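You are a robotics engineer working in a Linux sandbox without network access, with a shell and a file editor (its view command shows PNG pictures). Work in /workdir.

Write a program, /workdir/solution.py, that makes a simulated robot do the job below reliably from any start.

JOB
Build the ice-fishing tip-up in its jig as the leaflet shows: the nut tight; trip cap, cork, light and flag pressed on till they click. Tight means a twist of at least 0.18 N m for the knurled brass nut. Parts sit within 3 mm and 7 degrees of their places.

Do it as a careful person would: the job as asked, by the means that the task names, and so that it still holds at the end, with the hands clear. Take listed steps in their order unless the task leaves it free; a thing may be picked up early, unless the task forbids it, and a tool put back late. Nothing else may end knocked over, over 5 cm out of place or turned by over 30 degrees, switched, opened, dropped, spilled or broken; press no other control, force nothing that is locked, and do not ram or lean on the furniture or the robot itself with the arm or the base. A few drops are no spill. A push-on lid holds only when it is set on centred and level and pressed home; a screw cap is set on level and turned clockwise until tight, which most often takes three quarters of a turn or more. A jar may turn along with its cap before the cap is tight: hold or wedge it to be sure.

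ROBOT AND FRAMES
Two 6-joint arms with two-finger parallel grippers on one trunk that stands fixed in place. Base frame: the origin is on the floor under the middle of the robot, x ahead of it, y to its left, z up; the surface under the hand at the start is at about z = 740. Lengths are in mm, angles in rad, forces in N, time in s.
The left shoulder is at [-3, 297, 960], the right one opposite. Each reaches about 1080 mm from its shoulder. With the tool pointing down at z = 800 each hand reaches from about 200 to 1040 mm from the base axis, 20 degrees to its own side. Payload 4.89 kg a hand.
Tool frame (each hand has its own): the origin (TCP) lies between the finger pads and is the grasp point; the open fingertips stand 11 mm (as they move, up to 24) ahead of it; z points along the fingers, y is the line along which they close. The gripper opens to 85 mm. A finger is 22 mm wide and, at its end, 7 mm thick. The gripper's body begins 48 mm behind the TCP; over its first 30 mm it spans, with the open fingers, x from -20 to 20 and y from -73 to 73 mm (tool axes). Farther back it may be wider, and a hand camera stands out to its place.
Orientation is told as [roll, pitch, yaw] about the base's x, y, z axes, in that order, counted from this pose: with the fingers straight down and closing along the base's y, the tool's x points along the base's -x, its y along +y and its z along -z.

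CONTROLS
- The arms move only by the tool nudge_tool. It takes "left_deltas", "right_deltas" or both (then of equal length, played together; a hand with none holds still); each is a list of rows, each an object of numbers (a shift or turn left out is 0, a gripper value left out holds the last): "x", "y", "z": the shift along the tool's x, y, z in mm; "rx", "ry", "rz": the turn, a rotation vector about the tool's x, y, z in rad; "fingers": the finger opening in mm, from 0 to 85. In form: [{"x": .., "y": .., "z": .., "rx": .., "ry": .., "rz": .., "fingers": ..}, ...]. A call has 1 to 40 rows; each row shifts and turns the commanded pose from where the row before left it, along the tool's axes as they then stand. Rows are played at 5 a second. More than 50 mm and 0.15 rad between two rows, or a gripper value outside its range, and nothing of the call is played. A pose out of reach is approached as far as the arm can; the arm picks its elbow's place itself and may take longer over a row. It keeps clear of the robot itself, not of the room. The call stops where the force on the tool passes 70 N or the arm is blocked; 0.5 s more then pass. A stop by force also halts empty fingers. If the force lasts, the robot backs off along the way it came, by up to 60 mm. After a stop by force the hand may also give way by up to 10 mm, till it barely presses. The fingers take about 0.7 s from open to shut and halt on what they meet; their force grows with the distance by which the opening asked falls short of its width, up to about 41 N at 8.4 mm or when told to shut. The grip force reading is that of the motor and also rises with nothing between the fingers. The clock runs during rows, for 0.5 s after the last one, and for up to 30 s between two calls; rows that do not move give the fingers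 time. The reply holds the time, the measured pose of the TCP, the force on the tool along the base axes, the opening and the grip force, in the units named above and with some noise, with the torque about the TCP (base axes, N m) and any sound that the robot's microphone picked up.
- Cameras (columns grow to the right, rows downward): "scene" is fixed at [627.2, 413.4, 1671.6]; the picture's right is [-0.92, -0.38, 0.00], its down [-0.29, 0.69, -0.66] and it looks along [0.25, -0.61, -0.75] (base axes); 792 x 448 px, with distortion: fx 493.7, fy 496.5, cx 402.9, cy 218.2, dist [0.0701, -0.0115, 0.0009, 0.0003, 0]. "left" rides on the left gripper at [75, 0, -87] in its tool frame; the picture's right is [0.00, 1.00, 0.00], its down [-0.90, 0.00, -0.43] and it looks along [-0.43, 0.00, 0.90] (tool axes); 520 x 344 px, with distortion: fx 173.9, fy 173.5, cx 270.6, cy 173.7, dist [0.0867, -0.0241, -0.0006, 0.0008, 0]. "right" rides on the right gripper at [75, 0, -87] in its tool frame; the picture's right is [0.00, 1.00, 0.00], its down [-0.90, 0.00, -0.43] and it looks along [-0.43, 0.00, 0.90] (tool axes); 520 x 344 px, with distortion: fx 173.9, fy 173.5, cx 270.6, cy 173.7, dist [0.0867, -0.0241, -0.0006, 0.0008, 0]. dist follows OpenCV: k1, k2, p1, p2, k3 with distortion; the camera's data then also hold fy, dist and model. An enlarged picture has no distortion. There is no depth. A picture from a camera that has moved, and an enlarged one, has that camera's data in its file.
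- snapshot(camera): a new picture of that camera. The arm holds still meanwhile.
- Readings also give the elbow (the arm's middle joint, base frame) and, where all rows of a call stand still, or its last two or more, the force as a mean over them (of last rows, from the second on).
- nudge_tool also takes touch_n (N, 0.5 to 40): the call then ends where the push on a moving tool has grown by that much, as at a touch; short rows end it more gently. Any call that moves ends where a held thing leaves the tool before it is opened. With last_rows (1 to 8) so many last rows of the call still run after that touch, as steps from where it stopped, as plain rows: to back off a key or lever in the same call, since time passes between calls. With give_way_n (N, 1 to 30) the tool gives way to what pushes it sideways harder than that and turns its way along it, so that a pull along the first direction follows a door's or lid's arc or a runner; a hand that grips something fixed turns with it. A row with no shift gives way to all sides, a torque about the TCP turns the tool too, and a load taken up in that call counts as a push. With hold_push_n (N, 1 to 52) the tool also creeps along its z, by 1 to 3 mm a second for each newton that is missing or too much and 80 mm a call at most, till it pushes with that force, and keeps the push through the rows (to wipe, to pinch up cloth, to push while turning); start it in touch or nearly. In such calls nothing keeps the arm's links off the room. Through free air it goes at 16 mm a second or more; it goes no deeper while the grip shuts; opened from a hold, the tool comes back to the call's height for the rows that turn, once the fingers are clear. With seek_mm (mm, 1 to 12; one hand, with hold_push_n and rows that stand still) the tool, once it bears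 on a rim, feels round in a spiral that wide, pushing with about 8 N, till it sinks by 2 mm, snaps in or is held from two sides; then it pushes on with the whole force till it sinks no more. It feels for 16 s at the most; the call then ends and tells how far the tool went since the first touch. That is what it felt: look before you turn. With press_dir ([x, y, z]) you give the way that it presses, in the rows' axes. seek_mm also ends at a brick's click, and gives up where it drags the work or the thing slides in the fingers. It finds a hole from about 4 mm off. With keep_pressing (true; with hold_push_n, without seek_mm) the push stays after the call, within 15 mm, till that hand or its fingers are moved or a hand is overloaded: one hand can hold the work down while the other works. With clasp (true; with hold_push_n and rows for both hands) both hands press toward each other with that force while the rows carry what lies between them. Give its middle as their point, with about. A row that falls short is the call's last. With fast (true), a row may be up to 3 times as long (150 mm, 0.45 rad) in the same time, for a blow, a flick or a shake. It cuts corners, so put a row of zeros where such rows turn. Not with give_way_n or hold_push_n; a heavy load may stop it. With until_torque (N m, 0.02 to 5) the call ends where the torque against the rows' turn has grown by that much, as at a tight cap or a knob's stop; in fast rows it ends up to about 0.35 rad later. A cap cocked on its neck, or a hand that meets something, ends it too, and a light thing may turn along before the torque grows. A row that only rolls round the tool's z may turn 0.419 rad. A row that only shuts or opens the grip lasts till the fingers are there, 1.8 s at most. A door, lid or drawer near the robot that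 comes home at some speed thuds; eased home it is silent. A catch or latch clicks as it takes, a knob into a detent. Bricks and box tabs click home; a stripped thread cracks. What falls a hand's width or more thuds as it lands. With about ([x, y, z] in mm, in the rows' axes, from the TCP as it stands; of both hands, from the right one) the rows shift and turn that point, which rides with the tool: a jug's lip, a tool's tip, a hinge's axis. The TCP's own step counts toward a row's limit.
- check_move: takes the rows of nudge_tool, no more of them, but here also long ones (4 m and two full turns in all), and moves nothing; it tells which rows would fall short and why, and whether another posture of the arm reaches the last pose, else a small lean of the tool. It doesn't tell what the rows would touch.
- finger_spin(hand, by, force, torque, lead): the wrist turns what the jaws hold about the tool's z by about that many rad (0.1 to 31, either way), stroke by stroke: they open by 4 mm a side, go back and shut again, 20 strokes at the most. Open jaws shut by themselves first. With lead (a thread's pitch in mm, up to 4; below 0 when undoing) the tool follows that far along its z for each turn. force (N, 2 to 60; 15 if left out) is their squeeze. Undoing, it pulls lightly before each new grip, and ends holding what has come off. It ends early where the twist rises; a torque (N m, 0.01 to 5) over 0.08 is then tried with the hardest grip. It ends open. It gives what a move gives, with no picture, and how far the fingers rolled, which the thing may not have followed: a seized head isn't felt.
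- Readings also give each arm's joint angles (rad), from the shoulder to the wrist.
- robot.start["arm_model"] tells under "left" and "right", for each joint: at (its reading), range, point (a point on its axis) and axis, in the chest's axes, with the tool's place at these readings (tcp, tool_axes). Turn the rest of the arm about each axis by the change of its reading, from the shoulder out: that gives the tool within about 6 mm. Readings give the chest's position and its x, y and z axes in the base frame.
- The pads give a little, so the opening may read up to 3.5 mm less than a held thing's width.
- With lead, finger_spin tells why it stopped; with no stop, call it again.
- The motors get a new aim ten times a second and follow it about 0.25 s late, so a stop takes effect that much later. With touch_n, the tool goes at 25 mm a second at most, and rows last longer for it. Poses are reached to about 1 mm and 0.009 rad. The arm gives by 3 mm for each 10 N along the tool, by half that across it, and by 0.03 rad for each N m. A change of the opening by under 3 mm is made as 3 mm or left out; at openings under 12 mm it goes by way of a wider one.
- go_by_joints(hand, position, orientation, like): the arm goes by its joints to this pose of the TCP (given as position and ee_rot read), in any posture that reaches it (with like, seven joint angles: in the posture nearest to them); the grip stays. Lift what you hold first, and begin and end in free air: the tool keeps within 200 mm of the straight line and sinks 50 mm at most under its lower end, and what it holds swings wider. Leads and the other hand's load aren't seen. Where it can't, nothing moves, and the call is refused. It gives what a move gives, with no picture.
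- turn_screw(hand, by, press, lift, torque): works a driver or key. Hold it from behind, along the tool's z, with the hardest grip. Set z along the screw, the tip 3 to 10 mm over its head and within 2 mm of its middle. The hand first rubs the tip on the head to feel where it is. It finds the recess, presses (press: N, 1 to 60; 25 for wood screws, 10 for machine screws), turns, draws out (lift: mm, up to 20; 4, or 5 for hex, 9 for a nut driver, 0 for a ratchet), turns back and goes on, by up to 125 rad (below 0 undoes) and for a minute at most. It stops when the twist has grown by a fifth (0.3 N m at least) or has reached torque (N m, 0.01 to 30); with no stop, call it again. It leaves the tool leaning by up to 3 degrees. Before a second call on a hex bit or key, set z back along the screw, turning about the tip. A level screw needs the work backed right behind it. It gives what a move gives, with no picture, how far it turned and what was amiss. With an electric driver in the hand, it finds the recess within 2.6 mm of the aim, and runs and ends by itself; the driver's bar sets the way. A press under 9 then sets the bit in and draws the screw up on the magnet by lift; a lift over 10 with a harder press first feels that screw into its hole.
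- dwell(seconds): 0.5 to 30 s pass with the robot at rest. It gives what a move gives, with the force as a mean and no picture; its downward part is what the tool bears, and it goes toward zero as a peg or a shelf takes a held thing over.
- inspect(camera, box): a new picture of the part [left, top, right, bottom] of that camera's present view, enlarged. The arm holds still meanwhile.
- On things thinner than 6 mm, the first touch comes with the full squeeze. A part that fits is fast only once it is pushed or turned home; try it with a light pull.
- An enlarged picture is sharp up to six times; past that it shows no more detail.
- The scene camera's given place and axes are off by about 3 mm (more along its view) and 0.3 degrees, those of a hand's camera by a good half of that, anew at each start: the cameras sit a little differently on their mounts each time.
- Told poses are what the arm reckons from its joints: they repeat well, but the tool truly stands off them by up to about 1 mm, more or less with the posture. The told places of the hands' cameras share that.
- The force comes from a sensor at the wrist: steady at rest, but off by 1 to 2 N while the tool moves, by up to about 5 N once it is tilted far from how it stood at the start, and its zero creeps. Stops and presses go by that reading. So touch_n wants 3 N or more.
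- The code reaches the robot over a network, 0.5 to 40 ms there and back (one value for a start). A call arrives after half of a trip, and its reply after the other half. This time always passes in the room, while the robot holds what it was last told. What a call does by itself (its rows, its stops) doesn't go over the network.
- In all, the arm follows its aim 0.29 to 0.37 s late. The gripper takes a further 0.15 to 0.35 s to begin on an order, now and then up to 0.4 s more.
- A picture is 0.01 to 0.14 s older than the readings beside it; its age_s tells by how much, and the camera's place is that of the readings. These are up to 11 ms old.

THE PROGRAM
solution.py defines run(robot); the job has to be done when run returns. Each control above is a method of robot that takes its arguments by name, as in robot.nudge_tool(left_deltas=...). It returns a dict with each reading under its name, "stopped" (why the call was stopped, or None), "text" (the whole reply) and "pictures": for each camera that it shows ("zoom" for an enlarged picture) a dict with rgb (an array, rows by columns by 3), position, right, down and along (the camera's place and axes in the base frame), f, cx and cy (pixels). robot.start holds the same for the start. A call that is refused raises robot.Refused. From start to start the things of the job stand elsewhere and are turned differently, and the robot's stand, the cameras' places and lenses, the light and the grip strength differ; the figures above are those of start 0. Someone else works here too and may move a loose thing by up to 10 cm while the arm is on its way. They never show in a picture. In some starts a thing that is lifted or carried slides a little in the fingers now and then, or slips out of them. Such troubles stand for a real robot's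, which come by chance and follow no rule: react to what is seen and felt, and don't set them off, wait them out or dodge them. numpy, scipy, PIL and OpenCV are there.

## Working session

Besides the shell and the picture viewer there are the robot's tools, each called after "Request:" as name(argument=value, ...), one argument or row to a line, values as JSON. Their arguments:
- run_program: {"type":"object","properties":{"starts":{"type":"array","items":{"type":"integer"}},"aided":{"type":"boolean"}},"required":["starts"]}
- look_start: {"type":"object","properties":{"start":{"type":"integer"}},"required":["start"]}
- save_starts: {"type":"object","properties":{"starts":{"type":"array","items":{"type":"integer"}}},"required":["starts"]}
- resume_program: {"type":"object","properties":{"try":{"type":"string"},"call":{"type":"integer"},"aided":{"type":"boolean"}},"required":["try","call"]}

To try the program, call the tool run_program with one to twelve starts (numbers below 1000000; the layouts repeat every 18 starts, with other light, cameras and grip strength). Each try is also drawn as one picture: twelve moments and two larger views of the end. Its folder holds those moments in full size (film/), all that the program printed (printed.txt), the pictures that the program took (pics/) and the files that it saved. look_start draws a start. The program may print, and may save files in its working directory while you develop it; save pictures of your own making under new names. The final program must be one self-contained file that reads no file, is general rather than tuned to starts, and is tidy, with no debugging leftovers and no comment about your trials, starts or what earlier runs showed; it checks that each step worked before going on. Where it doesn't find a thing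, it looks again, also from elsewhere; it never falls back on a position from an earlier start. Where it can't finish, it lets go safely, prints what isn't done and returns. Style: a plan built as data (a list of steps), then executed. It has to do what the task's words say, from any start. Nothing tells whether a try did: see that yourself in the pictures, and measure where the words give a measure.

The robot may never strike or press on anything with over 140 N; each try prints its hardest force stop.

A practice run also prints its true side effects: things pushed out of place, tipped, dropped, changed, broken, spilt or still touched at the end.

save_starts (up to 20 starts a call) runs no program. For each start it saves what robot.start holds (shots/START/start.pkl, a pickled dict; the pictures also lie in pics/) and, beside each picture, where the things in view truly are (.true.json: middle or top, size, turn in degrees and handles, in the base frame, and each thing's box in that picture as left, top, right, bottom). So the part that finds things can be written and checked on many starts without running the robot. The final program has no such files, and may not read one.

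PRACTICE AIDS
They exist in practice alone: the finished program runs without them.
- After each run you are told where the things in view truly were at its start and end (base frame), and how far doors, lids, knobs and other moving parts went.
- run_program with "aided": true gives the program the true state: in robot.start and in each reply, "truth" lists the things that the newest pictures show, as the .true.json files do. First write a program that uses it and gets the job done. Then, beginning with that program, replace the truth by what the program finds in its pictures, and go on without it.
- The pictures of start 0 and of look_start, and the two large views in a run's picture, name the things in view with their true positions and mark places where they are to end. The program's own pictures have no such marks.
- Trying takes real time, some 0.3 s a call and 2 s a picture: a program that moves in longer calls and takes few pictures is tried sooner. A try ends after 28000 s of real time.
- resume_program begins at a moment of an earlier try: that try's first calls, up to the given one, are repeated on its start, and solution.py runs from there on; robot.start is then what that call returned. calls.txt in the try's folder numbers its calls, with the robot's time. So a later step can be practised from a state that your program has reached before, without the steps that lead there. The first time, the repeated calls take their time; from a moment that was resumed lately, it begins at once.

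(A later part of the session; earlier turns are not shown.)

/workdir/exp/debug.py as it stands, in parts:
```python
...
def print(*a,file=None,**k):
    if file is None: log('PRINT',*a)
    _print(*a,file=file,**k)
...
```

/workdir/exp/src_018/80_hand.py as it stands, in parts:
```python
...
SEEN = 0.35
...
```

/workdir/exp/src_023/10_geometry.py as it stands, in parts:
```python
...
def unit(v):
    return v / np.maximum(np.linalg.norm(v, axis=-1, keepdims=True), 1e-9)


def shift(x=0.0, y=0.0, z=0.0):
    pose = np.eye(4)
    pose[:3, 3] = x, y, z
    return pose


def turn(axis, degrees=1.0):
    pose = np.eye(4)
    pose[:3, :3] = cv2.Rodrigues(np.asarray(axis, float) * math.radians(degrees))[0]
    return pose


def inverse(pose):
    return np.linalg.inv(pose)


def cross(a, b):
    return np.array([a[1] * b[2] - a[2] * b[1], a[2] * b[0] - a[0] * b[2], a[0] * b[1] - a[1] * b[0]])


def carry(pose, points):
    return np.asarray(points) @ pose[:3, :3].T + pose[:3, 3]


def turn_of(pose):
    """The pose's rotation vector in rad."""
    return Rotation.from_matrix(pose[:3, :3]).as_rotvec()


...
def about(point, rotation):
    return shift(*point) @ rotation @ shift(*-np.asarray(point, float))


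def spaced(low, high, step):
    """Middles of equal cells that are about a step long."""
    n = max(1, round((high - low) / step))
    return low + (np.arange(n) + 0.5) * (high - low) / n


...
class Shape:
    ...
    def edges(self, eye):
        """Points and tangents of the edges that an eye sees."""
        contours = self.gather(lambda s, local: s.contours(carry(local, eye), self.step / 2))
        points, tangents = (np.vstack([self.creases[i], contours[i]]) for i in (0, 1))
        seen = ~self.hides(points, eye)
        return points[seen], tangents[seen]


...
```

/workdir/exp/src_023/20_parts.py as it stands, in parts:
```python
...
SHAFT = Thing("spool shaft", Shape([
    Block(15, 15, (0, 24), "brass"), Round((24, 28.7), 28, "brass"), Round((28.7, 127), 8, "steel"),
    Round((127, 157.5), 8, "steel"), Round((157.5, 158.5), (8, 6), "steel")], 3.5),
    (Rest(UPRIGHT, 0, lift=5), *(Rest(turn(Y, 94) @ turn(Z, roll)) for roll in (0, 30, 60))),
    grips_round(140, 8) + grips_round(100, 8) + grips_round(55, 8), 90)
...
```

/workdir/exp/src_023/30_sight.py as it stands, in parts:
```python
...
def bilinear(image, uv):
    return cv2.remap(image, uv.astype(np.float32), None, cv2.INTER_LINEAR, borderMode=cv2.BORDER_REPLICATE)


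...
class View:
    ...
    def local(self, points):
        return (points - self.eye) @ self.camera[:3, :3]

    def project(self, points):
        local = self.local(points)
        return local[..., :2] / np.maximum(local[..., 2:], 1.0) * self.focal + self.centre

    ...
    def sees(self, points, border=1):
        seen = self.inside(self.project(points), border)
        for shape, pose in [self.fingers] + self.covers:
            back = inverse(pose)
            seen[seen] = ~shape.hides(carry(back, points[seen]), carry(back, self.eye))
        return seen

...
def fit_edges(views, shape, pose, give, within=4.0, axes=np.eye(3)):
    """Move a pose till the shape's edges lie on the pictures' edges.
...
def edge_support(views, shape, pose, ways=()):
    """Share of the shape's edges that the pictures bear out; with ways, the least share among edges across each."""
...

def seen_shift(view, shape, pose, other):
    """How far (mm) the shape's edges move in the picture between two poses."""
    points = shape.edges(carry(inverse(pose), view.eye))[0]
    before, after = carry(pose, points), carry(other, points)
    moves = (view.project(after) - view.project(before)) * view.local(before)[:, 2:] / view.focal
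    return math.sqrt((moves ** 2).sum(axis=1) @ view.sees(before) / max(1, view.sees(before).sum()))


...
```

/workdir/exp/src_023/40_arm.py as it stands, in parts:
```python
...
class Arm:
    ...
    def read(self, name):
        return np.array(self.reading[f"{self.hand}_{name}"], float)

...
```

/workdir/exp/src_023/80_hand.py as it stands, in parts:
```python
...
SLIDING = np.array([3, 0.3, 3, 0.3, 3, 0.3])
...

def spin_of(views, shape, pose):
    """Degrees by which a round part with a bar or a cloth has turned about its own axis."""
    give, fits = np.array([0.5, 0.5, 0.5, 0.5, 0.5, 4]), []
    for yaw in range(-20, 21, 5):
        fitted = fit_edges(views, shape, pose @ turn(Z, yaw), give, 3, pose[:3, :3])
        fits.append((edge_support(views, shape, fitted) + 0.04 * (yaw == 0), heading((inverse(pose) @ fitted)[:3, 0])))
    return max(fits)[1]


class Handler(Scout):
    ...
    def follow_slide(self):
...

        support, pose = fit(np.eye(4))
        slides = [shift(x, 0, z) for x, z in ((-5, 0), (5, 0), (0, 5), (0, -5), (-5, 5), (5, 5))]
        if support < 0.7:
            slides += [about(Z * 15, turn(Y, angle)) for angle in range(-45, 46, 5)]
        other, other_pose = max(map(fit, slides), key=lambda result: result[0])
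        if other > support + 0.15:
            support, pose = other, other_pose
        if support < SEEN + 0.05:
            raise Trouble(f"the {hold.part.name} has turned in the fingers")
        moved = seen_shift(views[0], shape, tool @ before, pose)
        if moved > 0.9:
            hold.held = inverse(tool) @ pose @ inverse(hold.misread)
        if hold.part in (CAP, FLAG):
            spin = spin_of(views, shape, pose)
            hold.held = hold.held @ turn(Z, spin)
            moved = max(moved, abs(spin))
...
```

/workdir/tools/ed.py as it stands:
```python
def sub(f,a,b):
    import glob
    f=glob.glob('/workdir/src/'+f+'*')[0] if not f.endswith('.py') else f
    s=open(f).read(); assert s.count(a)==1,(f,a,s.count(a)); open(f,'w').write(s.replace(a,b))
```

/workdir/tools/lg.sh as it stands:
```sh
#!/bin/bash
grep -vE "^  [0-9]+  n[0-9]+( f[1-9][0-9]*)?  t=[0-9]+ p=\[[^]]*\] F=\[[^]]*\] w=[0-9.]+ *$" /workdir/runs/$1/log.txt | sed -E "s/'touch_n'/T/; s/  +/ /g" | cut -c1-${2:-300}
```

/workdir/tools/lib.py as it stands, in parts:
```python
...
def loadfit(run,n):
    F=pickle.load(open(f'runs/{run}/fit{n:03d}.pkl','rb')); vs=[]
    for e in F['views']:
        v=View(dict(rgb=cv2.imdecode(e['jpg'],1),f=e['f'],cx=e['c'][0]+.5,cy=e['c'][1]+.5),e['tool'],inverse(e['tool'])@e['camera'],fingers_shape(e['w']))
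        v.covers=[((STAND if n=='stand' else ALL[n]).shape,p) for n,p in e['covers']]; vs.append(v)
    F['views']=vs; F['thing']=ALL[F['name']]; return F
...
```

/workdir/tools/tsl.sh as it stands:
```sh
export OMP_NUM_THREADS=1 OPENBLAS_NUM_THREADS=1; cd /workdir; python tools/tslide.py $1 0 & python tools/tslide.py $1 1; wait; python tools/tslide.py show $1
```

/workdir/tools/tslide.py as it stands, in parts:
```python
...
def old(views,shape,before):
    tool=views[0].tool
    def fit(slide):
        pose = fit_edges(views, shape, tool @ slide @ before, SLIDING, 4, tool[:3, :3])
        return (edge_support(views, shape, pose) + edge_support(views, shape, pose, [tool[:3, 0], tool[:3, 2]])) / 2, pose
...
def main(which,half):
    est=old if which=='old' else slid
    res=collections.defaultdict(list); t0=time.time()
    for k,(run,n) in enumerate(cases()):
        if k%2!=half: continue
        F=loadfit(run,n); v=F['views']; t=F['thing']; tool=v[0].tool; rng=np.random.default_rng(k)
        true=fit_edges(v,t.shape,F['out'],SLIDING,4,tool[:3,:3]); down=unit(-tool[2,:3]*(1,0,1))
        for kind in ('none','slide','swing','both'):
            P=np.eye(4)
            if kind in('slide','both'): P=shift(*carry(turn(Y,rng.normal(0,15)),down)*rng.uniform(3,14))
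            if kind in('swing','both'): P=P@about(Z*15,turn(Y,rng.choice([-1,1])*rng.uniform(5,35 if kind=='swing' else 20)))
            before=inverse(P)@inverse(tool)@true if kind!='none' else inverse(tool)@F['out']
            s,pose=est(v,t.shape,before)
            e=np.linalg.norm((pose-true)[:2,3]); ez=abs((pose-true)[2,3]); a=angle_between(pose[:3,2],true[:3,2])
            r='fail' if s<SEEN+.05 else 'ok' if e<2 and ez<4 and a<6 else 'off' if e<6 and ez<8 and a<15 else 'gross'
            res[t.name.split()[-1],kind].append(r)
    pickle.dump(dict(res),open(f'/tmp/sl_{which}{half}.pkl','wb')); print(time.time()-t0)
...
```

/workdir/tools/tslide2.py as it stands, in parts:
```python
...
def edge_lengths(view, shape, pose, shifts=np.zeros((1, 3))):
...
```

View /tmp/v.jpg

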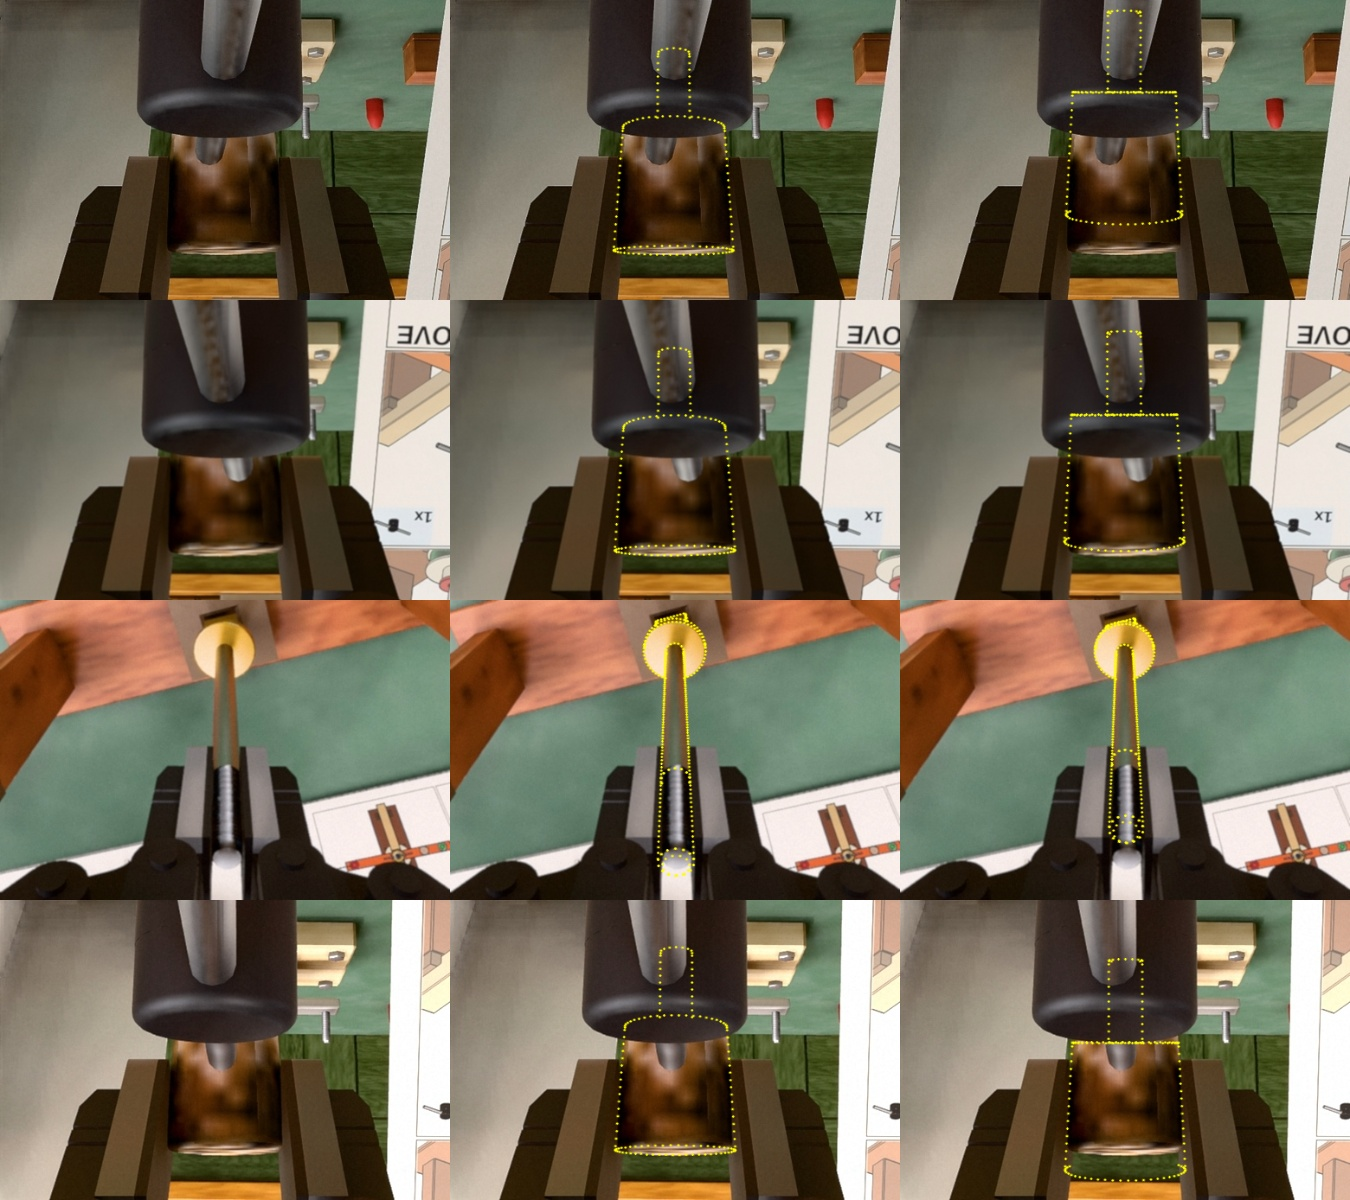

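```bash
cd /workdir && sed -n 1,94p src/10_geometry.py && cat src/40_arm.py
```

```text
import heapq
import itertools
import math
from dataclasses import dataclass, field, replace
from functools import cached_property, lru_cache, partial

import cv2
import numpy as np
from scipy.spatial.transform import Rotation

# ---------------------------------------------------------------------------
# Frames. A pose is a 4 x 4 matrix; lengths are in mm, turns in degrees.
# ---------------------------------------------------------------------------

X, Y, Z = np.eye(3)
FINGERS_DOWN = np.diag([-1.0, 1.0, -1.0, 1.0])


def unit(v):
    return v / np.maximum(np.linalg.norm(v, axis=-1, keepdims=True), 1e-9)


def shift(x=0.0, y=0.0, z=0.0):
    pose = np.eye(4)
    pose[:3, 3] = x, y, z
    return pose


def turn(axis, degrees=1.0):
    pose = np.eye(4)
    pose[:3, :3] = cv2.Rodrigues(np.asarray(axis, float) * math.radians(degrees))[0]
    return pose


def inverse(pose):
    return np.linalg.inv(pose)


def cross(a, b):
    return np.array([a[1] * b[2] - a[2] * b[1], a[2] * b[0] - a[0] * b[2], a[0] * b[1] - a[1] * b[0]])


def carry(pose, points):
    return np.asarray(points) @ pose[:3, :3].T + pose[:3, 3]


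def turn_of(pose):
    """The pose's rotation vector in rad."""
    return Rotation.from_matrix(pose[:3, :3]).as_rotvec()


def heading(v):
    return math.degrees(math.atan2(v[1], v[0]))


def angle_between(a, b):
    return math.degrees(math.acos(np.clip(unit(a) @ unit(b), -1, 1)))


def swing(a, b):
    """The least turn that takes direction a to direction b."""
    return turn(unit(cross(a, b)), angle_between(a, b))


def about(point, rotation):
    return shift(*point) @ rotation @ shift(*-np.asarray(point, float))


def spaced(low, high, step):
    """Middles of equal cells that are about a step long."""
    n = max(1, round((high - low) / step))
    return low + (np.arange(n) + 0.5) * (high - low) / n


def outline_of(points):
    """Convex outline, seen from above and counterclockwise."""
    return cv2.convexHull(np.asarray(points, np.float32)[:, :2].copy())[:, 0].astype(float)


def depth_in(outline, points):
    """How far each point lies inside a convex outline; negative outside."""
    inward = unit(np.roll(outline, -1, axis=0) - outline)[:, ::-1] * (-1, 1)
    return (points[..., :2] @ inward.T - (outline * inward).sum(axis=1)).min(axis=-1)


def grid_in(outline, step, z):
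    sides = [spaced(low, high, step) for low, high in zip(outline.min(axis=0), outline.max(axis=0))]
    points = np.stack(np.meshgrid(*sides, [z]), axis=-1).reshape(-1, 3)
    return points[depth_in(outline, points) > 0]


# ---------------------------------------------------------------------------
# Shapes. One description serves both for seeing a thing and for avoiding it.
# ---------------------------------------------------------------------------
# ---------------------------------------------------------------------------
# The working arm: its shape, its kinematics and its moves.
# ---------------------------------------------------------------------------

HAND, OTHER_HAND = "right", "left"
JOINTS = [0, 1, 3, 4, 5, 6]
PAD_WIDTH = 22.0
ARM_RADIUS, WRIST_RADIUS = 61.0, 44.0
CAMERA_MOUNT = shift(75, 0, -87) @ turn(Y, -25.5) @ turn(Z, 90)


class Trouble(Exception):
    """Something that keeps a step from being done."""


def fingertip(opening):
    """How far the fingertips stand ahead of the TCP."""
    return float(np.interp(opening, (0, 20, 28, 40, 60, 72, 85), (23.8, 23.7, 23.3, 22.0, 18.6, 15.3, 11.0)))


def link(start, end, width, thickness):
    """A bar between two points."""
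    start, end = np.array(start, float), np.array(end, float)
    ends = (-thickness / 2, np.linalg.norm(end - start) + thickness / 2)
    return Block(width, thickness, ends, pose=shift(*start) @ swing(Z, end - start))


@lru_cache(maxsize=None)
def fingers_shape(opening):
    half, tip = opening / 2, fingertip(opening)
    solids = [Block(36, 52, (-70, -48)), Block(40, 86, (-106, -66))]
    for side in (-1, 1):
        knuckle = (0, side * (58 + opening / 16), -70 - opening / 4)
        solids += [Block(PAD_WIDTH, (side * half, side * (half + 7.5)), (tip - 38, tip)),
                   Block(20, (side * (half + 7), side * (half + 13.5)), (tip - 50, tip - 7)),
                   link((0, side * 13, -82), (0, side * (half + 8), tip - 47), 36, 13),
                   link(knuckle, (0, side * (half + 25), tip - 51), 28, 14)]
    return Shape(solids, 8)


GRIPPER_BODY = Shape([
    Round((-300, -104), 78), Block((-56, -30), 34, (-126, -84)),
    Block(28, 30, 28, pose=shift(82, 0, -102) @ turn(Y, -25.5)), link((36, 0, -123), (72, 0, -106), 14, 14)], 10)


class Kinematics:
    """A six-joint arm with three parallel middle joints, elbow up."""

    def __init__(self, model, chest):
        points, axes = np.array(model["point"])[JOINTS] + chest, np.array(model["axis"])[JOINTS]
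        flat = points - np.outer((points - points[0]) @ axes[1], axes[1])
        self.base, self.limits = points[0], np.array(model["range"])[JOINTS]
        self.upper, self.fore = (np.linalg.norm(flat[i + 1] - flat[i]) for i in (1, 2))
        self.aside = (points[4] - points[0]) @ axes[1]
        self.wrist = abs((points[5] - points[4]) @ axes[4])
        self.tool = abs((np.array(model["tcp"]) + chest - points[4]) @ axes[5])
        self.reach = self.upper + self.fore + math.hypot(self.wrist, self.tool)

    def frames(self, q):
        """Elbow, the wrist's three corners and the tool's pose."""
        out = np.array([math.cos(q[0]), math.sin(q[0]), 0])
        side = cross(Z, out)
        upper, fore, axis = (math.sin(a) * out + math.cos(a) * Z
                             for a in (q[1], q[1] + q[2], q[1] + q[2] - q[3] + math.pi / 2))
        elbow = self.base + self.upper * upper
        first = elbow + self.fore * fore
        second = first + self.aside * side
        third = second + self.wrist * axis
        z = math.sin(q[4]) * cross(side, axis) + math.cos(q[4]) * side
        x = -math.cos(q[5]) * axis - math.sin(q[5]) * cross(z, axis)
        pose = np.eye(4)
        pose[:3] = np.column_stack([x, cross(z, x), z, third + self.tool * z])
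        return elbow, first, second, third, pose

    def pose(self, q):
        return self.frames(q)[-1]

    def joints(self, pose, spare=0.0):
        """Joint angles for a pose, or None unless it is reached with some mm to spare."""
        x, z = pose[:3, 0], pose[:3, 2]
        centre = pose[:3, 3] - self.tool * z - self.base
        radius = math.hypot(*centre[:2])
        if radius < 2 * self.aside:
            return None
        pan = math.atan2(centre[1], centre[0]) - math.asin(self.aside / radius)
        out, side = np.array([math.cos(pan), math.sin(pan), 0]), np.array([-math.sin(pan), math.cos(pan), 0])
        if abs(z @ side) > 0.94:
            return None
        axis = unit(cross(z, side))
        first = centre - self.wrist * axis
        far, high = first @ out, first[2]
        span = math.hypot(far, high)
        if not 200 < span < self.upper + self.fore - 4 - spare:
            return None
        elbow = math.acos((span ** 2 - self.upper ** 2 - self.fore ** 2) / (2 * self.upper * self.fore))
        shoulder = math.atan2(far, high) - math.asin(self.fore * math.sin(elbow) / span)
        pitch = shoulder + elbow + math.pi / 2 - math.atan2(axis @ out, axis[2])
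        q = np.array([pan, shoulder, elbow, pitch, math.acos(z @ side), math.atan2(axis @ pose[:3, 1], -axis @ x)])
        margin = 0.03 + spare * 0.01
        return q if ((q > self.limits[:, 0] + margin) & (q < self.limits[:, 1] - margin)).all() else None

    def links(self, q):
        """Points along the middle of the arm's long links, and of the wrist housings."""
        elbow, first, second, third, _ = self.frames(q)
        side, axis = unit(second - first), unit(third - second)
        arm = [np.linspace((self.base + elbow) / 2, elbow, 8) + 138 * side, np.linspace(elbow, elbow + 138 * side, 5),
               np.linspace(elbow, first + 8 * unit(first - elbow), 20) + 7 * side]
        wrist = [np.linspace(first - 28 * side, second, 8), np.linspace(second - 28 * axis, third, 6)]
        return np.vstack(arm), np.vstack(wrist)


def straight(start, end, step=40.0, turn_step=0.13):
    """Poses along the straight way to end, without start."""
    twist = turn_of(inverse(start) @ end)
    way = end[:3, 3] - start[:3, 3]
    n = max(1, math.ceil(max(np.linalg.norm(way) / step, np.linalg.norm(twist) / turn_step)))
    return [shift(*(way * k / n)) @ start @ turn(np.degrees(twist) * k / n) for k in range(1, n + 1)]


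class Arm:
    """Sends poses to a hand as rows, and keeps its latest readings."""

    def __init__(self, robot, hand):
        self.robot, self.hand = robot, hand
        self.reading = robot.start
        self.aim = self.pose
        self.lens = robot.start["pictures"][hand]
        self.mount = CAMERA_MOUNT
        self.heard = ""

    def read(self, name):
        return np.array(self.reading[f"{self.hand}_{name}"], float)

    @property
    def pose(self):
        pose = shift(*self.read("position"))
        pose[:3, :3] = Rotation.from_euler("xyz", self.read("ee_rot")).as_matrix()
        return pose @ FINGERS_DOWN

    @property
    def opening(self):
        return float(self.read("width"))

    def call(self, control, **arguments):
        """Run a control and tell why it was stopped; afterwards the commanded pose is taken to lie near the measured one."""
        try:
            self.reading = getattr(self.robot, control)(**arguments)
        except self.robot.Refused as refusal:
            self.aim = self.pose
            raise Trouble(f"a call was refused ({refusal})") from refusal
        self.heard += self.reading["text"]
        pose = self.pose
        lead = np.clip(self.aim[:3, 3] - pose[:3, 3], -0.6, 0.6)
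        lean = np.clip(turn_of(self.aim @ inverse(pose)), -0.0045, 0.0045)
        self.aim = shift(*lead) @ about(pose[:3, 3], turn(np.degrees(lean))) @ pose
        return self.reading["stopped"] or ("a link touches something" if "leant on" in self.reading["text"] else None)

    def play(self, poses, fingers=None, **options):
        """Go through the poses; tells why the motion was stopped, or None."""
        for first in range(0, len(poses), 40):
            rows = []
            for pose in poses[first:first + 40]:
                delta = inverse(self.aim) @ pose
                rows.append(dict(zip(("x", "y", "z", "rx", "ry", "rz"), map(float, [*delta[:3, 3], *turn_of(delta)]))))
                self.aim = pose
            if fingers is not None:
                rows[0]["fingers"] = float(fingers)
            if stopped := self.call("nudge_tool", **{f"{self.hand}_deltas": rows}, **options):
                return stopped
        return None

    def line(self, goal, step=40.0, **options):
        return self.play(straight(self.aim, goal, step), **options)

    def settle(self, goal, point=np.zeros(3)):
        """Go to a pose in free air, and work off what a point of the tool's frame is still off by."""
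        for attempt in range(4):
            error = carry(goal, point) - carry(self.pose, point)
            if np.linalg.norm(turn_of(goal @ inverse(self.pose))) > 0.009 or np.linalg.norm(error) > 3:
                aim = goal
            elif np.linalg.norm(error * (1, 1, 0.6)) > 0.45 + 0.1 * attempt:
                aim = shift(*0.7 * error) @ self.aim
            else:
                return
            if self.line(aim):
                return

    def fingers(self, opening):
        self.play([self.aim], fingers=opening)

    def zoom(self, box):
        """A picture of a part of the camera's frame, as a view that remembers the tool's pose."""
        picture = self.robot.inspect(camera=self.hand, box=[int(round(v)) for v in box])["pictures"]["zoom"]
        tool = shift(*self.read("position"))
        axes = Rotation.from_matrix(np.column_stack([picture[k] for k in ("right", "down", "along")])).as_matrix()
        tool[:3, :3] = axes @ CAMERA_MOUNT[:3, :3].T
        return View(picture, tool, self.mount, fingers_shape(round(self.opening)))

    def look(self, points, border=8.0):
        """The largest picture that holds the points with a border (mm) round them."""
        local = carry(inverse(self.pose @ self.mount), points)
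        local = local[local[:, 2] > 20] if (local[:, 2] > 20).any() else np.array([Z * 100])
        flat = np.clip(local[:, :2] / local[:, 2:], -1.6, 1.6)
        square = np.minimum((flat ** 2).sum(axis=1, keepdims=True), 2.0)
        uv = flat * (1 + self.lens["dist"][0] * square + self.lens["dist"][1] * square ** 2) * self.lens["f"]
        uv += self.lens["cx"], self.lens["cy"]
        size = np.array(self.lens["rgb"].shape[1::-1])
        margin = border * self.lens["f"] / np.median(local[:, 2])
        low, high = np.clip(uv.min(axis=0) - margin, 0, size), np.clip(uv.max(axis=0) + margin, 0, size)
        half = size / 2 * np.clip(((high - low) / size).max(), 1 / 5.5, 1)
        middle = np.clip((low + high) / 2, half, size - half)
        return self.zoom([*(middle - half), *(middle + half)])
```

```bash
cd /workdir && cat > /tmp/e5.py <<'E'
exec(open('tools/ed.py').read())
sub('30','''def seen_shift(view''','''def edge_lengths(view, shape, pose, shifts):
    """With the pose moved by each shift: the picture length of its edges in sight, and of those that lie on a contrast."""
    points, tangents = shape.edges(carry(inverse(pose), view.eye))
    stride = 1 + len(points) // 200
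    points, tangents = carry(pose, points[::stride]), stride * tangents[::stride] @ pose[:3, :3].T
    along = view.project(points + tangents) - view.project(points)
    across = 1.1 * unit(along)[:, ::-1] * (1, -1) * view.focal / view.local(points)[:, 2:]
    moved = shifts[:, None] + points
    lengths = view.sees(moved.reshape(-1, 3)).reshape(len(shifts), -1) * np.linalg.norm(along, axis=1)
    if not lengths.any():
        return np.zeros((2, len(shifts)))
    sides = [bilinear(view.smooth, view.project(moved) + side * across) for side in (-1, 1)]
    met = np.clip((np.linalg.norm(sides[0] - sides[1], axis=2) - 0.05) / 0.15, 0, 1)
    return np.array([lengths.sum(axis=1), (lengths * met).sum(axis=1)])


def seen_shift(view''')
sub('80','''def spin_of(''','''def slid(view, shape, before):
    """Edge support and pose of a held part that may have slid along the pull of its weight and swung about the pads."""
    axes, pads, still = view.tool[:3, :3], carry(view.tool, Z * 15), np.zeros((1, 3))
    aside = unit(cross(axes[:, 1], Z))
    ways = np.array([cross(axes[:, 1], aside), aside])
    whole = edge_lengths(view, shape, before, still)[0, 0] + 1

    def merits(pose, shifts):
        change = pose @ inverse(before)
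        doubt = np.abs((carry(change, pads) - pads + shifts) @ ways.T) @ (0.002, 0.02) + 0.086 * np.linalg.norm(turn_of(change))
        return (-0.2, 0.4) @ edge_lengths(view, shape, pose, shifts) / whole - 0.3 * doubt, 0.7 * doubt

    def fit(start, head_start=0.0):
        pose = fit_edges([view], shape, start, SLIDING, 4 if head_start else 3, axes)
        support = (edge_support([view], shape, pose) + edge_support([view], shape, pose, axes.T[::2])) / 2
        return head_start + support + np.subtract(*merits(pose, still))[0], support, pose

    shifts, guesses, starts = np.array(list(itertools.product(range(-6, 15, 2), (-2.5, 0, 2.5)))) @ ways, [], []
    for angle in spaced(-45, 45, min(6, math.degrees(4.5 / shape.radius))):
        swung = about(pads, turn(axes[:, 1], angle)) @ before
        guesses += zip(merits(swung, shifts)[0], (shift(*way) @ swung for way in shifts))
    for _, guess in heapq.nlargest(120, guesses, key=lambda guess: guess[0]):
        if len(starts) < 10 and all(seen_shift(view, shape, guess, start) > 1.8 for start in starts):
            starts.append(guess)
    return max([fit(before, 0.14)] + [fit(start) for start in starts], key=lambda result: result[0])[1:]


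def spin_of(''')
s=open('src/80_hand.py').read()
a=s.index("\n        def fit(slide):"); b=s.index("        if support < SEEN + 0.05:")
s=s[:a]+"        support, pose = slid(views[0], shape, tool @ before)\n"+s[b:]
open('src/80_hand.py','w').write(s)
s=open('tools/tslide.py').read().replace("est=old if which=='old' else slid","est=old if which=='old' else lambda v,S,b:slid(v[0],S,v[0].tool@b)")
open('tools/tslide.py','w').write(s)
E
python /tmp/e5.py; python - <<'E'
exec(open('/workdir/tools/lib.py').read())
F=loadfit('026_start6',6); v=F['views'][0]; t0=time.time(); s,P=slid(v,SHAFT.shape,F['pose']); print(s,carry(P,SHAFT.shape.middle),P[2,:3],time.time()-t0)
print(cross(Y,unit(cross(Y,Z))))
E
timeout 570 bash tools/tsl.sh new
```

```text
0.7746120374554316 [ 892.26 -236.13  844.19] [ 0.02 -0.    1.  ] 1.4758508205413818
[ 0.  0. -1.]
```

```bash
cd /workdir && pkill -f tslide; (bash tools/tsl.sh new > /tmp/tsl_new.txt 2>&1 &) ; for s in 0 7 9 12; do echo == $s; bash tools/lg.sh 026_start$s 210 | grep -E "INJECT|confirm|PRINT|> take|> set_down" | grep -B7 -m1 "no way to take"; done
```

```text
== 0
FIT 62 confirm cork moved [-0.1 0. -0.5] [-0. 0. 1.4] edge 0.88/0.61 at [ 794.2 -312.8 747.5] err [-0.1 1.3 -0.2] n1 score 0.88 up [-1. -0. 0.1]
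> take hook cork cost 0.7 w20 tilt 0/0 slide 0.0 goal [ 794.6 -313.1 748. ] [1313s]
> set_down [1320s]
FIT 64 confirm cap moved [-0. 0.3 0. ] [-0. 0. 0.] edge 0.74/0.63 at [ 804.8 -433.5 747.6] err [-0.7 1. -0.5] n1 score 0.74 up [-0.2 1. -0. ]
FIT 65 confirm cork moved [ 0.4 -0.2 -0.5] [-0. 0. 0.8] edge 0.85/0.60 at [ 794.9 -313.1 747.5] err [-0.6 1.1 -0.2] n1 score 0.85 up [-1. -0. 0.1]
> take hook cork cost 0.5 w20 tilt 8/7 slide 0.0 goal [ 794.6 -313.1 748. ] [1338s]
> set_down [1345s]
PRINT Setback: there is no way to take the black trip cap.
== 7
> take steel top washer cost 3.1 w22 tilt 8/7 slide 12.0 goal [ 795.3 -174.1 870.8] [1225s]
INJECT drop steel top washer at share 0.86 [ 785. -178. 988.]
PRINT Setback: injected drop.
FIT 48 confirm washer moved [0. 0. 0.] [0. 0. 0.] edge 0.00/0.00 at [ 784.1 -178.8 740.1] err [ 723. -930.8 731. ] n1 score 0.00 up [-0. -0. 1.]
FIT 49 confirm washer moved [ 8.4 -10.2 10.8] [ 9.4 2.9 -34.1] edge 0.97/0.50 at [ 809.1 -153.2 750.3] err [ 748.1 -905.5 741.2] n2 score 0.32 up [-0.1 0.1 1. ]
FIT 50 confirm washer moved [-8.3 2.8 9.6] [90.3 4.1 21.2] edge 0.45/0.28 at [ 787.3 -206.5 755.2] err [ 726.8 -960.4 744.2] n2 score 0.39 up [0.2 1. 0. ]
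FIT 51 confirm washer moved [-0.3 -1.1 -1.2] [-25.3 -20.8 156. ] edge 0.82/0.74 at [ 840. -131.5 866.2] err [ 778.4 -883.9 857. ] n2 score 0.71 up [-0.3 -0.3 0.9]
PRINT Setback: there is no way to take the steel top washer.
== 9
FIT 33 confirm stick moved [ 0.2 0.4 -1.3] [-0.3 -0.2 -0. ] edge 0.83/0.75 at [ 756.9 -140.1 740.3] err [-0.1 -0.1 0.1] n1 score 0.80 up [0. 0. 1.]
> take orange flag stick cost 0.7 w22 tilt 0/0 slide 0.0 goal [ 889.7 -235.1 851.9] [788s]
FIT 38 confirm washer moved [ 0.2 -1.2 -1.2] [1.8 2.2 1.2] edge 0.95/0.85 at [870.2 64.6 752.9] err [ 0.2 -0.5 -1.2] n1 score 0.82 up [-0. 0. 1.]
> take steel top washer cost 3.6 w22 tilt 23/21 slide 12.0 goal [ 889.6 -235.1 871.9] [892s]
INJECT drop steel top washer at share 0.26 [867. 10. 932.]
PRINT Setback: injected drop.
FIT 41 confirm washer moved [-0.5 1.2 12.5] [ 0.5 -0.7 -34.5] edge 0.94/0.87 at [865.9 15.3 753. ] err [ 0.9 -0.7 -1.1] n1 score 0.81 up [-0. 0. 1.]
PRINT Setback: there is no way to take the steel top washer.
== 12
INJECT drop red signal flag at share 0.00 [ 969. -629. 826.]
PRINT Setback: injected drop.
FIT 67 confirm cork moved [11.5 -0.2 -0.6] [ 0. 0. -2.8] edge 0.70/0.48 at [ 923.3 -599. 754.5] err [45.5 6.1 5.1] n1 score 0.70 up [-1. 0.1 -0. ]
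FIT 68 confirm flag moved [ 8.5 -0.5 0.2] [0. 0.5 1.8] edge 0.82/0.73 at [ 973.6 -657.9 752.1] err [-0.7 0.4 -0.1] n1 score 0.82 up [-0.1 1. -0. ]
> take red signal flag cost 2.9 w21 tilt 11/12 slide 0.0 goal [ 831.3 -685.1 752.8] [3333s]
> set_down [3343s]
FIT 70 confirm cork moved [ 0.3 -0.1 -0.5] [-0. 0. -0.3] edge 0.73/0.48 at [ 923.8 -599.2 754. ] err [45.8 6. 4.6] n1 score 0.73 up [-1. 0.1 -0. ]
PRINT Setback: there is no way to take the hook cork.
```

```bash
cd /workdir && python - <<'E'
import cv2,numpy as np
ims=[cv2.imread(f'runs/026_start{s}/fit{n:03d}.jpg') for s,n in ((0,64),(7,51),(12,67))]
w=max(i.shape[1] for i in ims)
cv2.imwrite('/tmp/v.jpg',cv2.resize(np.vstack([np.pad(i,((0,0),(0,w-i.shape[1]),(0,0))) for i in ims]),None,fx=.75,fy=.75))
E
bash tools/lg.sh 026_start0 200 | grep -E "INJECT|confirm cap|PRINT|> take black trip" | head -24;  bash tools/lg.sh 026_start12 200 | grep -E "INJECT|confirm cork|PRINT|> take hook" | tail -14
```

```text
INJECT will drop ['green strike light', 'black trip cap', 'steel top washer', 'hook cork']
INJECT drop steel top washer at share 0.40 [899. -43. 914.]
PRINT Setback: injected drop.
FIT 46 confirm cap moved [-0.9 -0.7 -0.5] [-0. 0.1 0. ] edge 0.70/0.53 at [ 955.5 -676.6 739.5] err [-0.5 0.5 -0.6] n1 score 0.65 up [-0. 0. 1.]
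> take black trip cap cost 1.3 w16 tilt 15/15 slide 0.0 goal [ 889.9 -235.3 895.1] [1117s]
INJECT drop black trip cap at share 0.75 [ 916. -303. 965.]
PRINT Setback: injected drop.
FIT 49 confirm cap moved [-1.2 0.3 -0. ] [-0. -0. -0.3] edge 0.06/0.02 at [ 916.9 -302.8 740.1] err [101. 12.2 0.9] n1 score 0.00 up [0. 0. 1.]
FIT 50 confirm cap moved [ 0.8 0.9 -0.9] [-0. 0.1 3.1] edge 0.65/0.41 at [ 812.4 -322.8 747.5] err [-0.4 0.4 -0.5] n6 score 0.65 up [-0. 1. -0.]
> take black trip cap cost 4.2 w18 tilt 53/52 slide 0.0 goal [ 805.7 -432.7 748. ] [1160s]
FIT 52 confirm cap moved [-0.7 -0.7 -0.5] [ 9.7 -2.7 -0.9] edge 0.84/0.80 at [ 805. -433.5 747.5] err [-0.5 0.9 -0.5] n1 score 0.72 up [-0.2 1. 0. ]
INJECT drop hook cork at share 0.95 [ 746. -346. 797.]
PRINT Setback: injected drop.
FIT 55 confirm cap moved [-0.4 0.2 0. ] [ 0. -0. -0.1] edge 0.77/0.65 at [ 804.5 -433.3 747.5] err [-1. 1.1 -0.5] n1 score 0.77 up [-0.2 1. -0. ]
FIT 58 confirm cap moved [ 0.2 -0. 0. ] [ 0.1 -0.1 0.1] edge 0.87/0.69 at [ 804.7 -433.4 747.5] err [-0.8 1.1 -0.5] n1 score 0.87 up [-0.2 1. -0. ]
FIT 61 confirm cap moved [ 0.2 -0.4 0. ] [ 0. -0.1 -0. ] edge 0.80/0.63 at [ 804.9 -433.8 747.6] err [-0.6 0.7 -0.5] n1 score 0.80 up [-0.2 1. -0. ]
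FIT 64 confirm cap moved [-0. 0.3 0. ] [-0. 0. 0.] edge 0.74/0.63 at [ 804.8 -433.5 747.6] err [-0.7 1. -0.5] n1 score 0.74 up [-0.2 1. -0. ]
PRINT Setback: there is no way to take the black trip cap.
FIT 67 confirm cap moved [ 0. -0.1 0. ] [ 0.1 -0.1 0. ] edge 0.83/0.67 at [ 804.9 -433.5 747.6] err [-0.7 0.9 -0.5] n1 score 0.83 up [-0.2 1. -0. ]
FIT 70 confirm cap moved [-0.1 0.1 0. ] [ 0.1 -0.1 0.1] edge 0.83/0.66 at [ 804.7 -433.4 747.6] err [-0.8 1. -0.4] n1 score 0.83 up [-0.2 1. -0. ]
FIT 73 confirm cap moved [-0. 0.1 -0. ] [-0. 0. -0.1] edge 0.83/0.79 at [ 804.7 -433.3 747.6] err [-0.8 1.1 -0.4] n1 score 0.83 up [-0.2 1. -0. ]
FIT 76 confirm cap moved [ 0.2 -0.4 0. ] [-0.1 0. -0.1] edge 0.72/0.65 at [ 804.9 -433.7 747.6] err [-0.6 0.7 -0.4] n1 score 0.71 up [-0.2 1. -0. ]
PRINT Setback: there is no way to take the black trip cap.
FIT 79 confirm cap moved [0. 0.2 0. ] [ 0.1 -0.1 0.2] edge 0.75/0.54 at [ 804.9 -433.5 747.7] err [-0.6 0.9 -0.4] n1 score 0.75 up [-0.2 1. -0. ]
FIT 61 confirm cork moved [ 5. -4.6 0. ] [0. 0. 0.8] edge 0.29/0.23 at [ 879.6 -619.3 748. ] err [ 1.9 21.6 0.3] n1 score 0.28 up [-1. 0. 0.1]
FIT 62 confirm cork moved [ 15. -16.4 2.3] [65. 41.1 22.2] edge 0.20/0.13 at [1080.7 -782.9 752.1] err [ 217. -148. 4.1] n2 score 0.17 up [-0.2 1. 0.1]
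FIT 63 confirm cork moved [-14.3 -7.8 5.7] [ -3.6 -8.4 170. ] edge 0.90/0.51 at [ 911. -598.8 755.1] err [34. 6.3 5.7] n4 score 0.64 up [-1. 0.1 -0. ]
INJECT drop red signal flag at share 0.00 [ 969. -629. 826.]
PRINT Setback: injected drop.
FIT 67 confirm cork moved [11.5 -0.2 -0.6] [ 0. 0. -2.8] edge 0.70/0.48 at [ 923.3 -599. 754.5] err [45.5 6.1 5.1] n1 score 0.70 up [-1. 0.1 -0. ]
FIT 70 confirm cork moved [ 0.3 -0.1 -0.5] [-0. 0. -0.3] edge 0.73/0.48 at [ 923.8 -599.2 754. ] err [45.8 6. 4.6] n1 score 0.73 up [-1. 0.1 -0. ]
PRINT Setback: there is no way to take the hook cork.
FIT 72 confirm cork moved [-3.8 -0.6 0.9] [ -1.5 -71.8 6. ] edge 0.58/0.50 at [ 917.8 -599.7 754.2] err [42.1 5.4 5.6] n1 score 0.50 up [-0.3 1. 0. ]
FIT 73 confirm cork moved [-0.4 -0.3 0.3] [ 0. -0. 0.8] edge 0.87/0.83 at [ 876.6 -642.1 748. ] err [-0.1 -1.3 0.3] n4 score 0.87 up [-1. -0. 0.1]
> take hook cork cost 3.9 w36 tilt 4/4 slide 0.0 goal [ 792.1 -550.6 748. ] [3913s]
FIT 75 confirm cork moved [ 0.9 -0.2 0.6] [-0. -0. -0.4] edge 0.82/0.75 at [ 792.9 -550.8 748.6] err [ 0.4 -0.5 0.9] n1 score 0.81 up [-1. 0. 0.1]
> take hook cork cost 2.3 w20 tilt 45/41 slide 0.0 goal [ 952.9 -235.2 856.4] [3935s]
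PRINT The tip-up is built.
```

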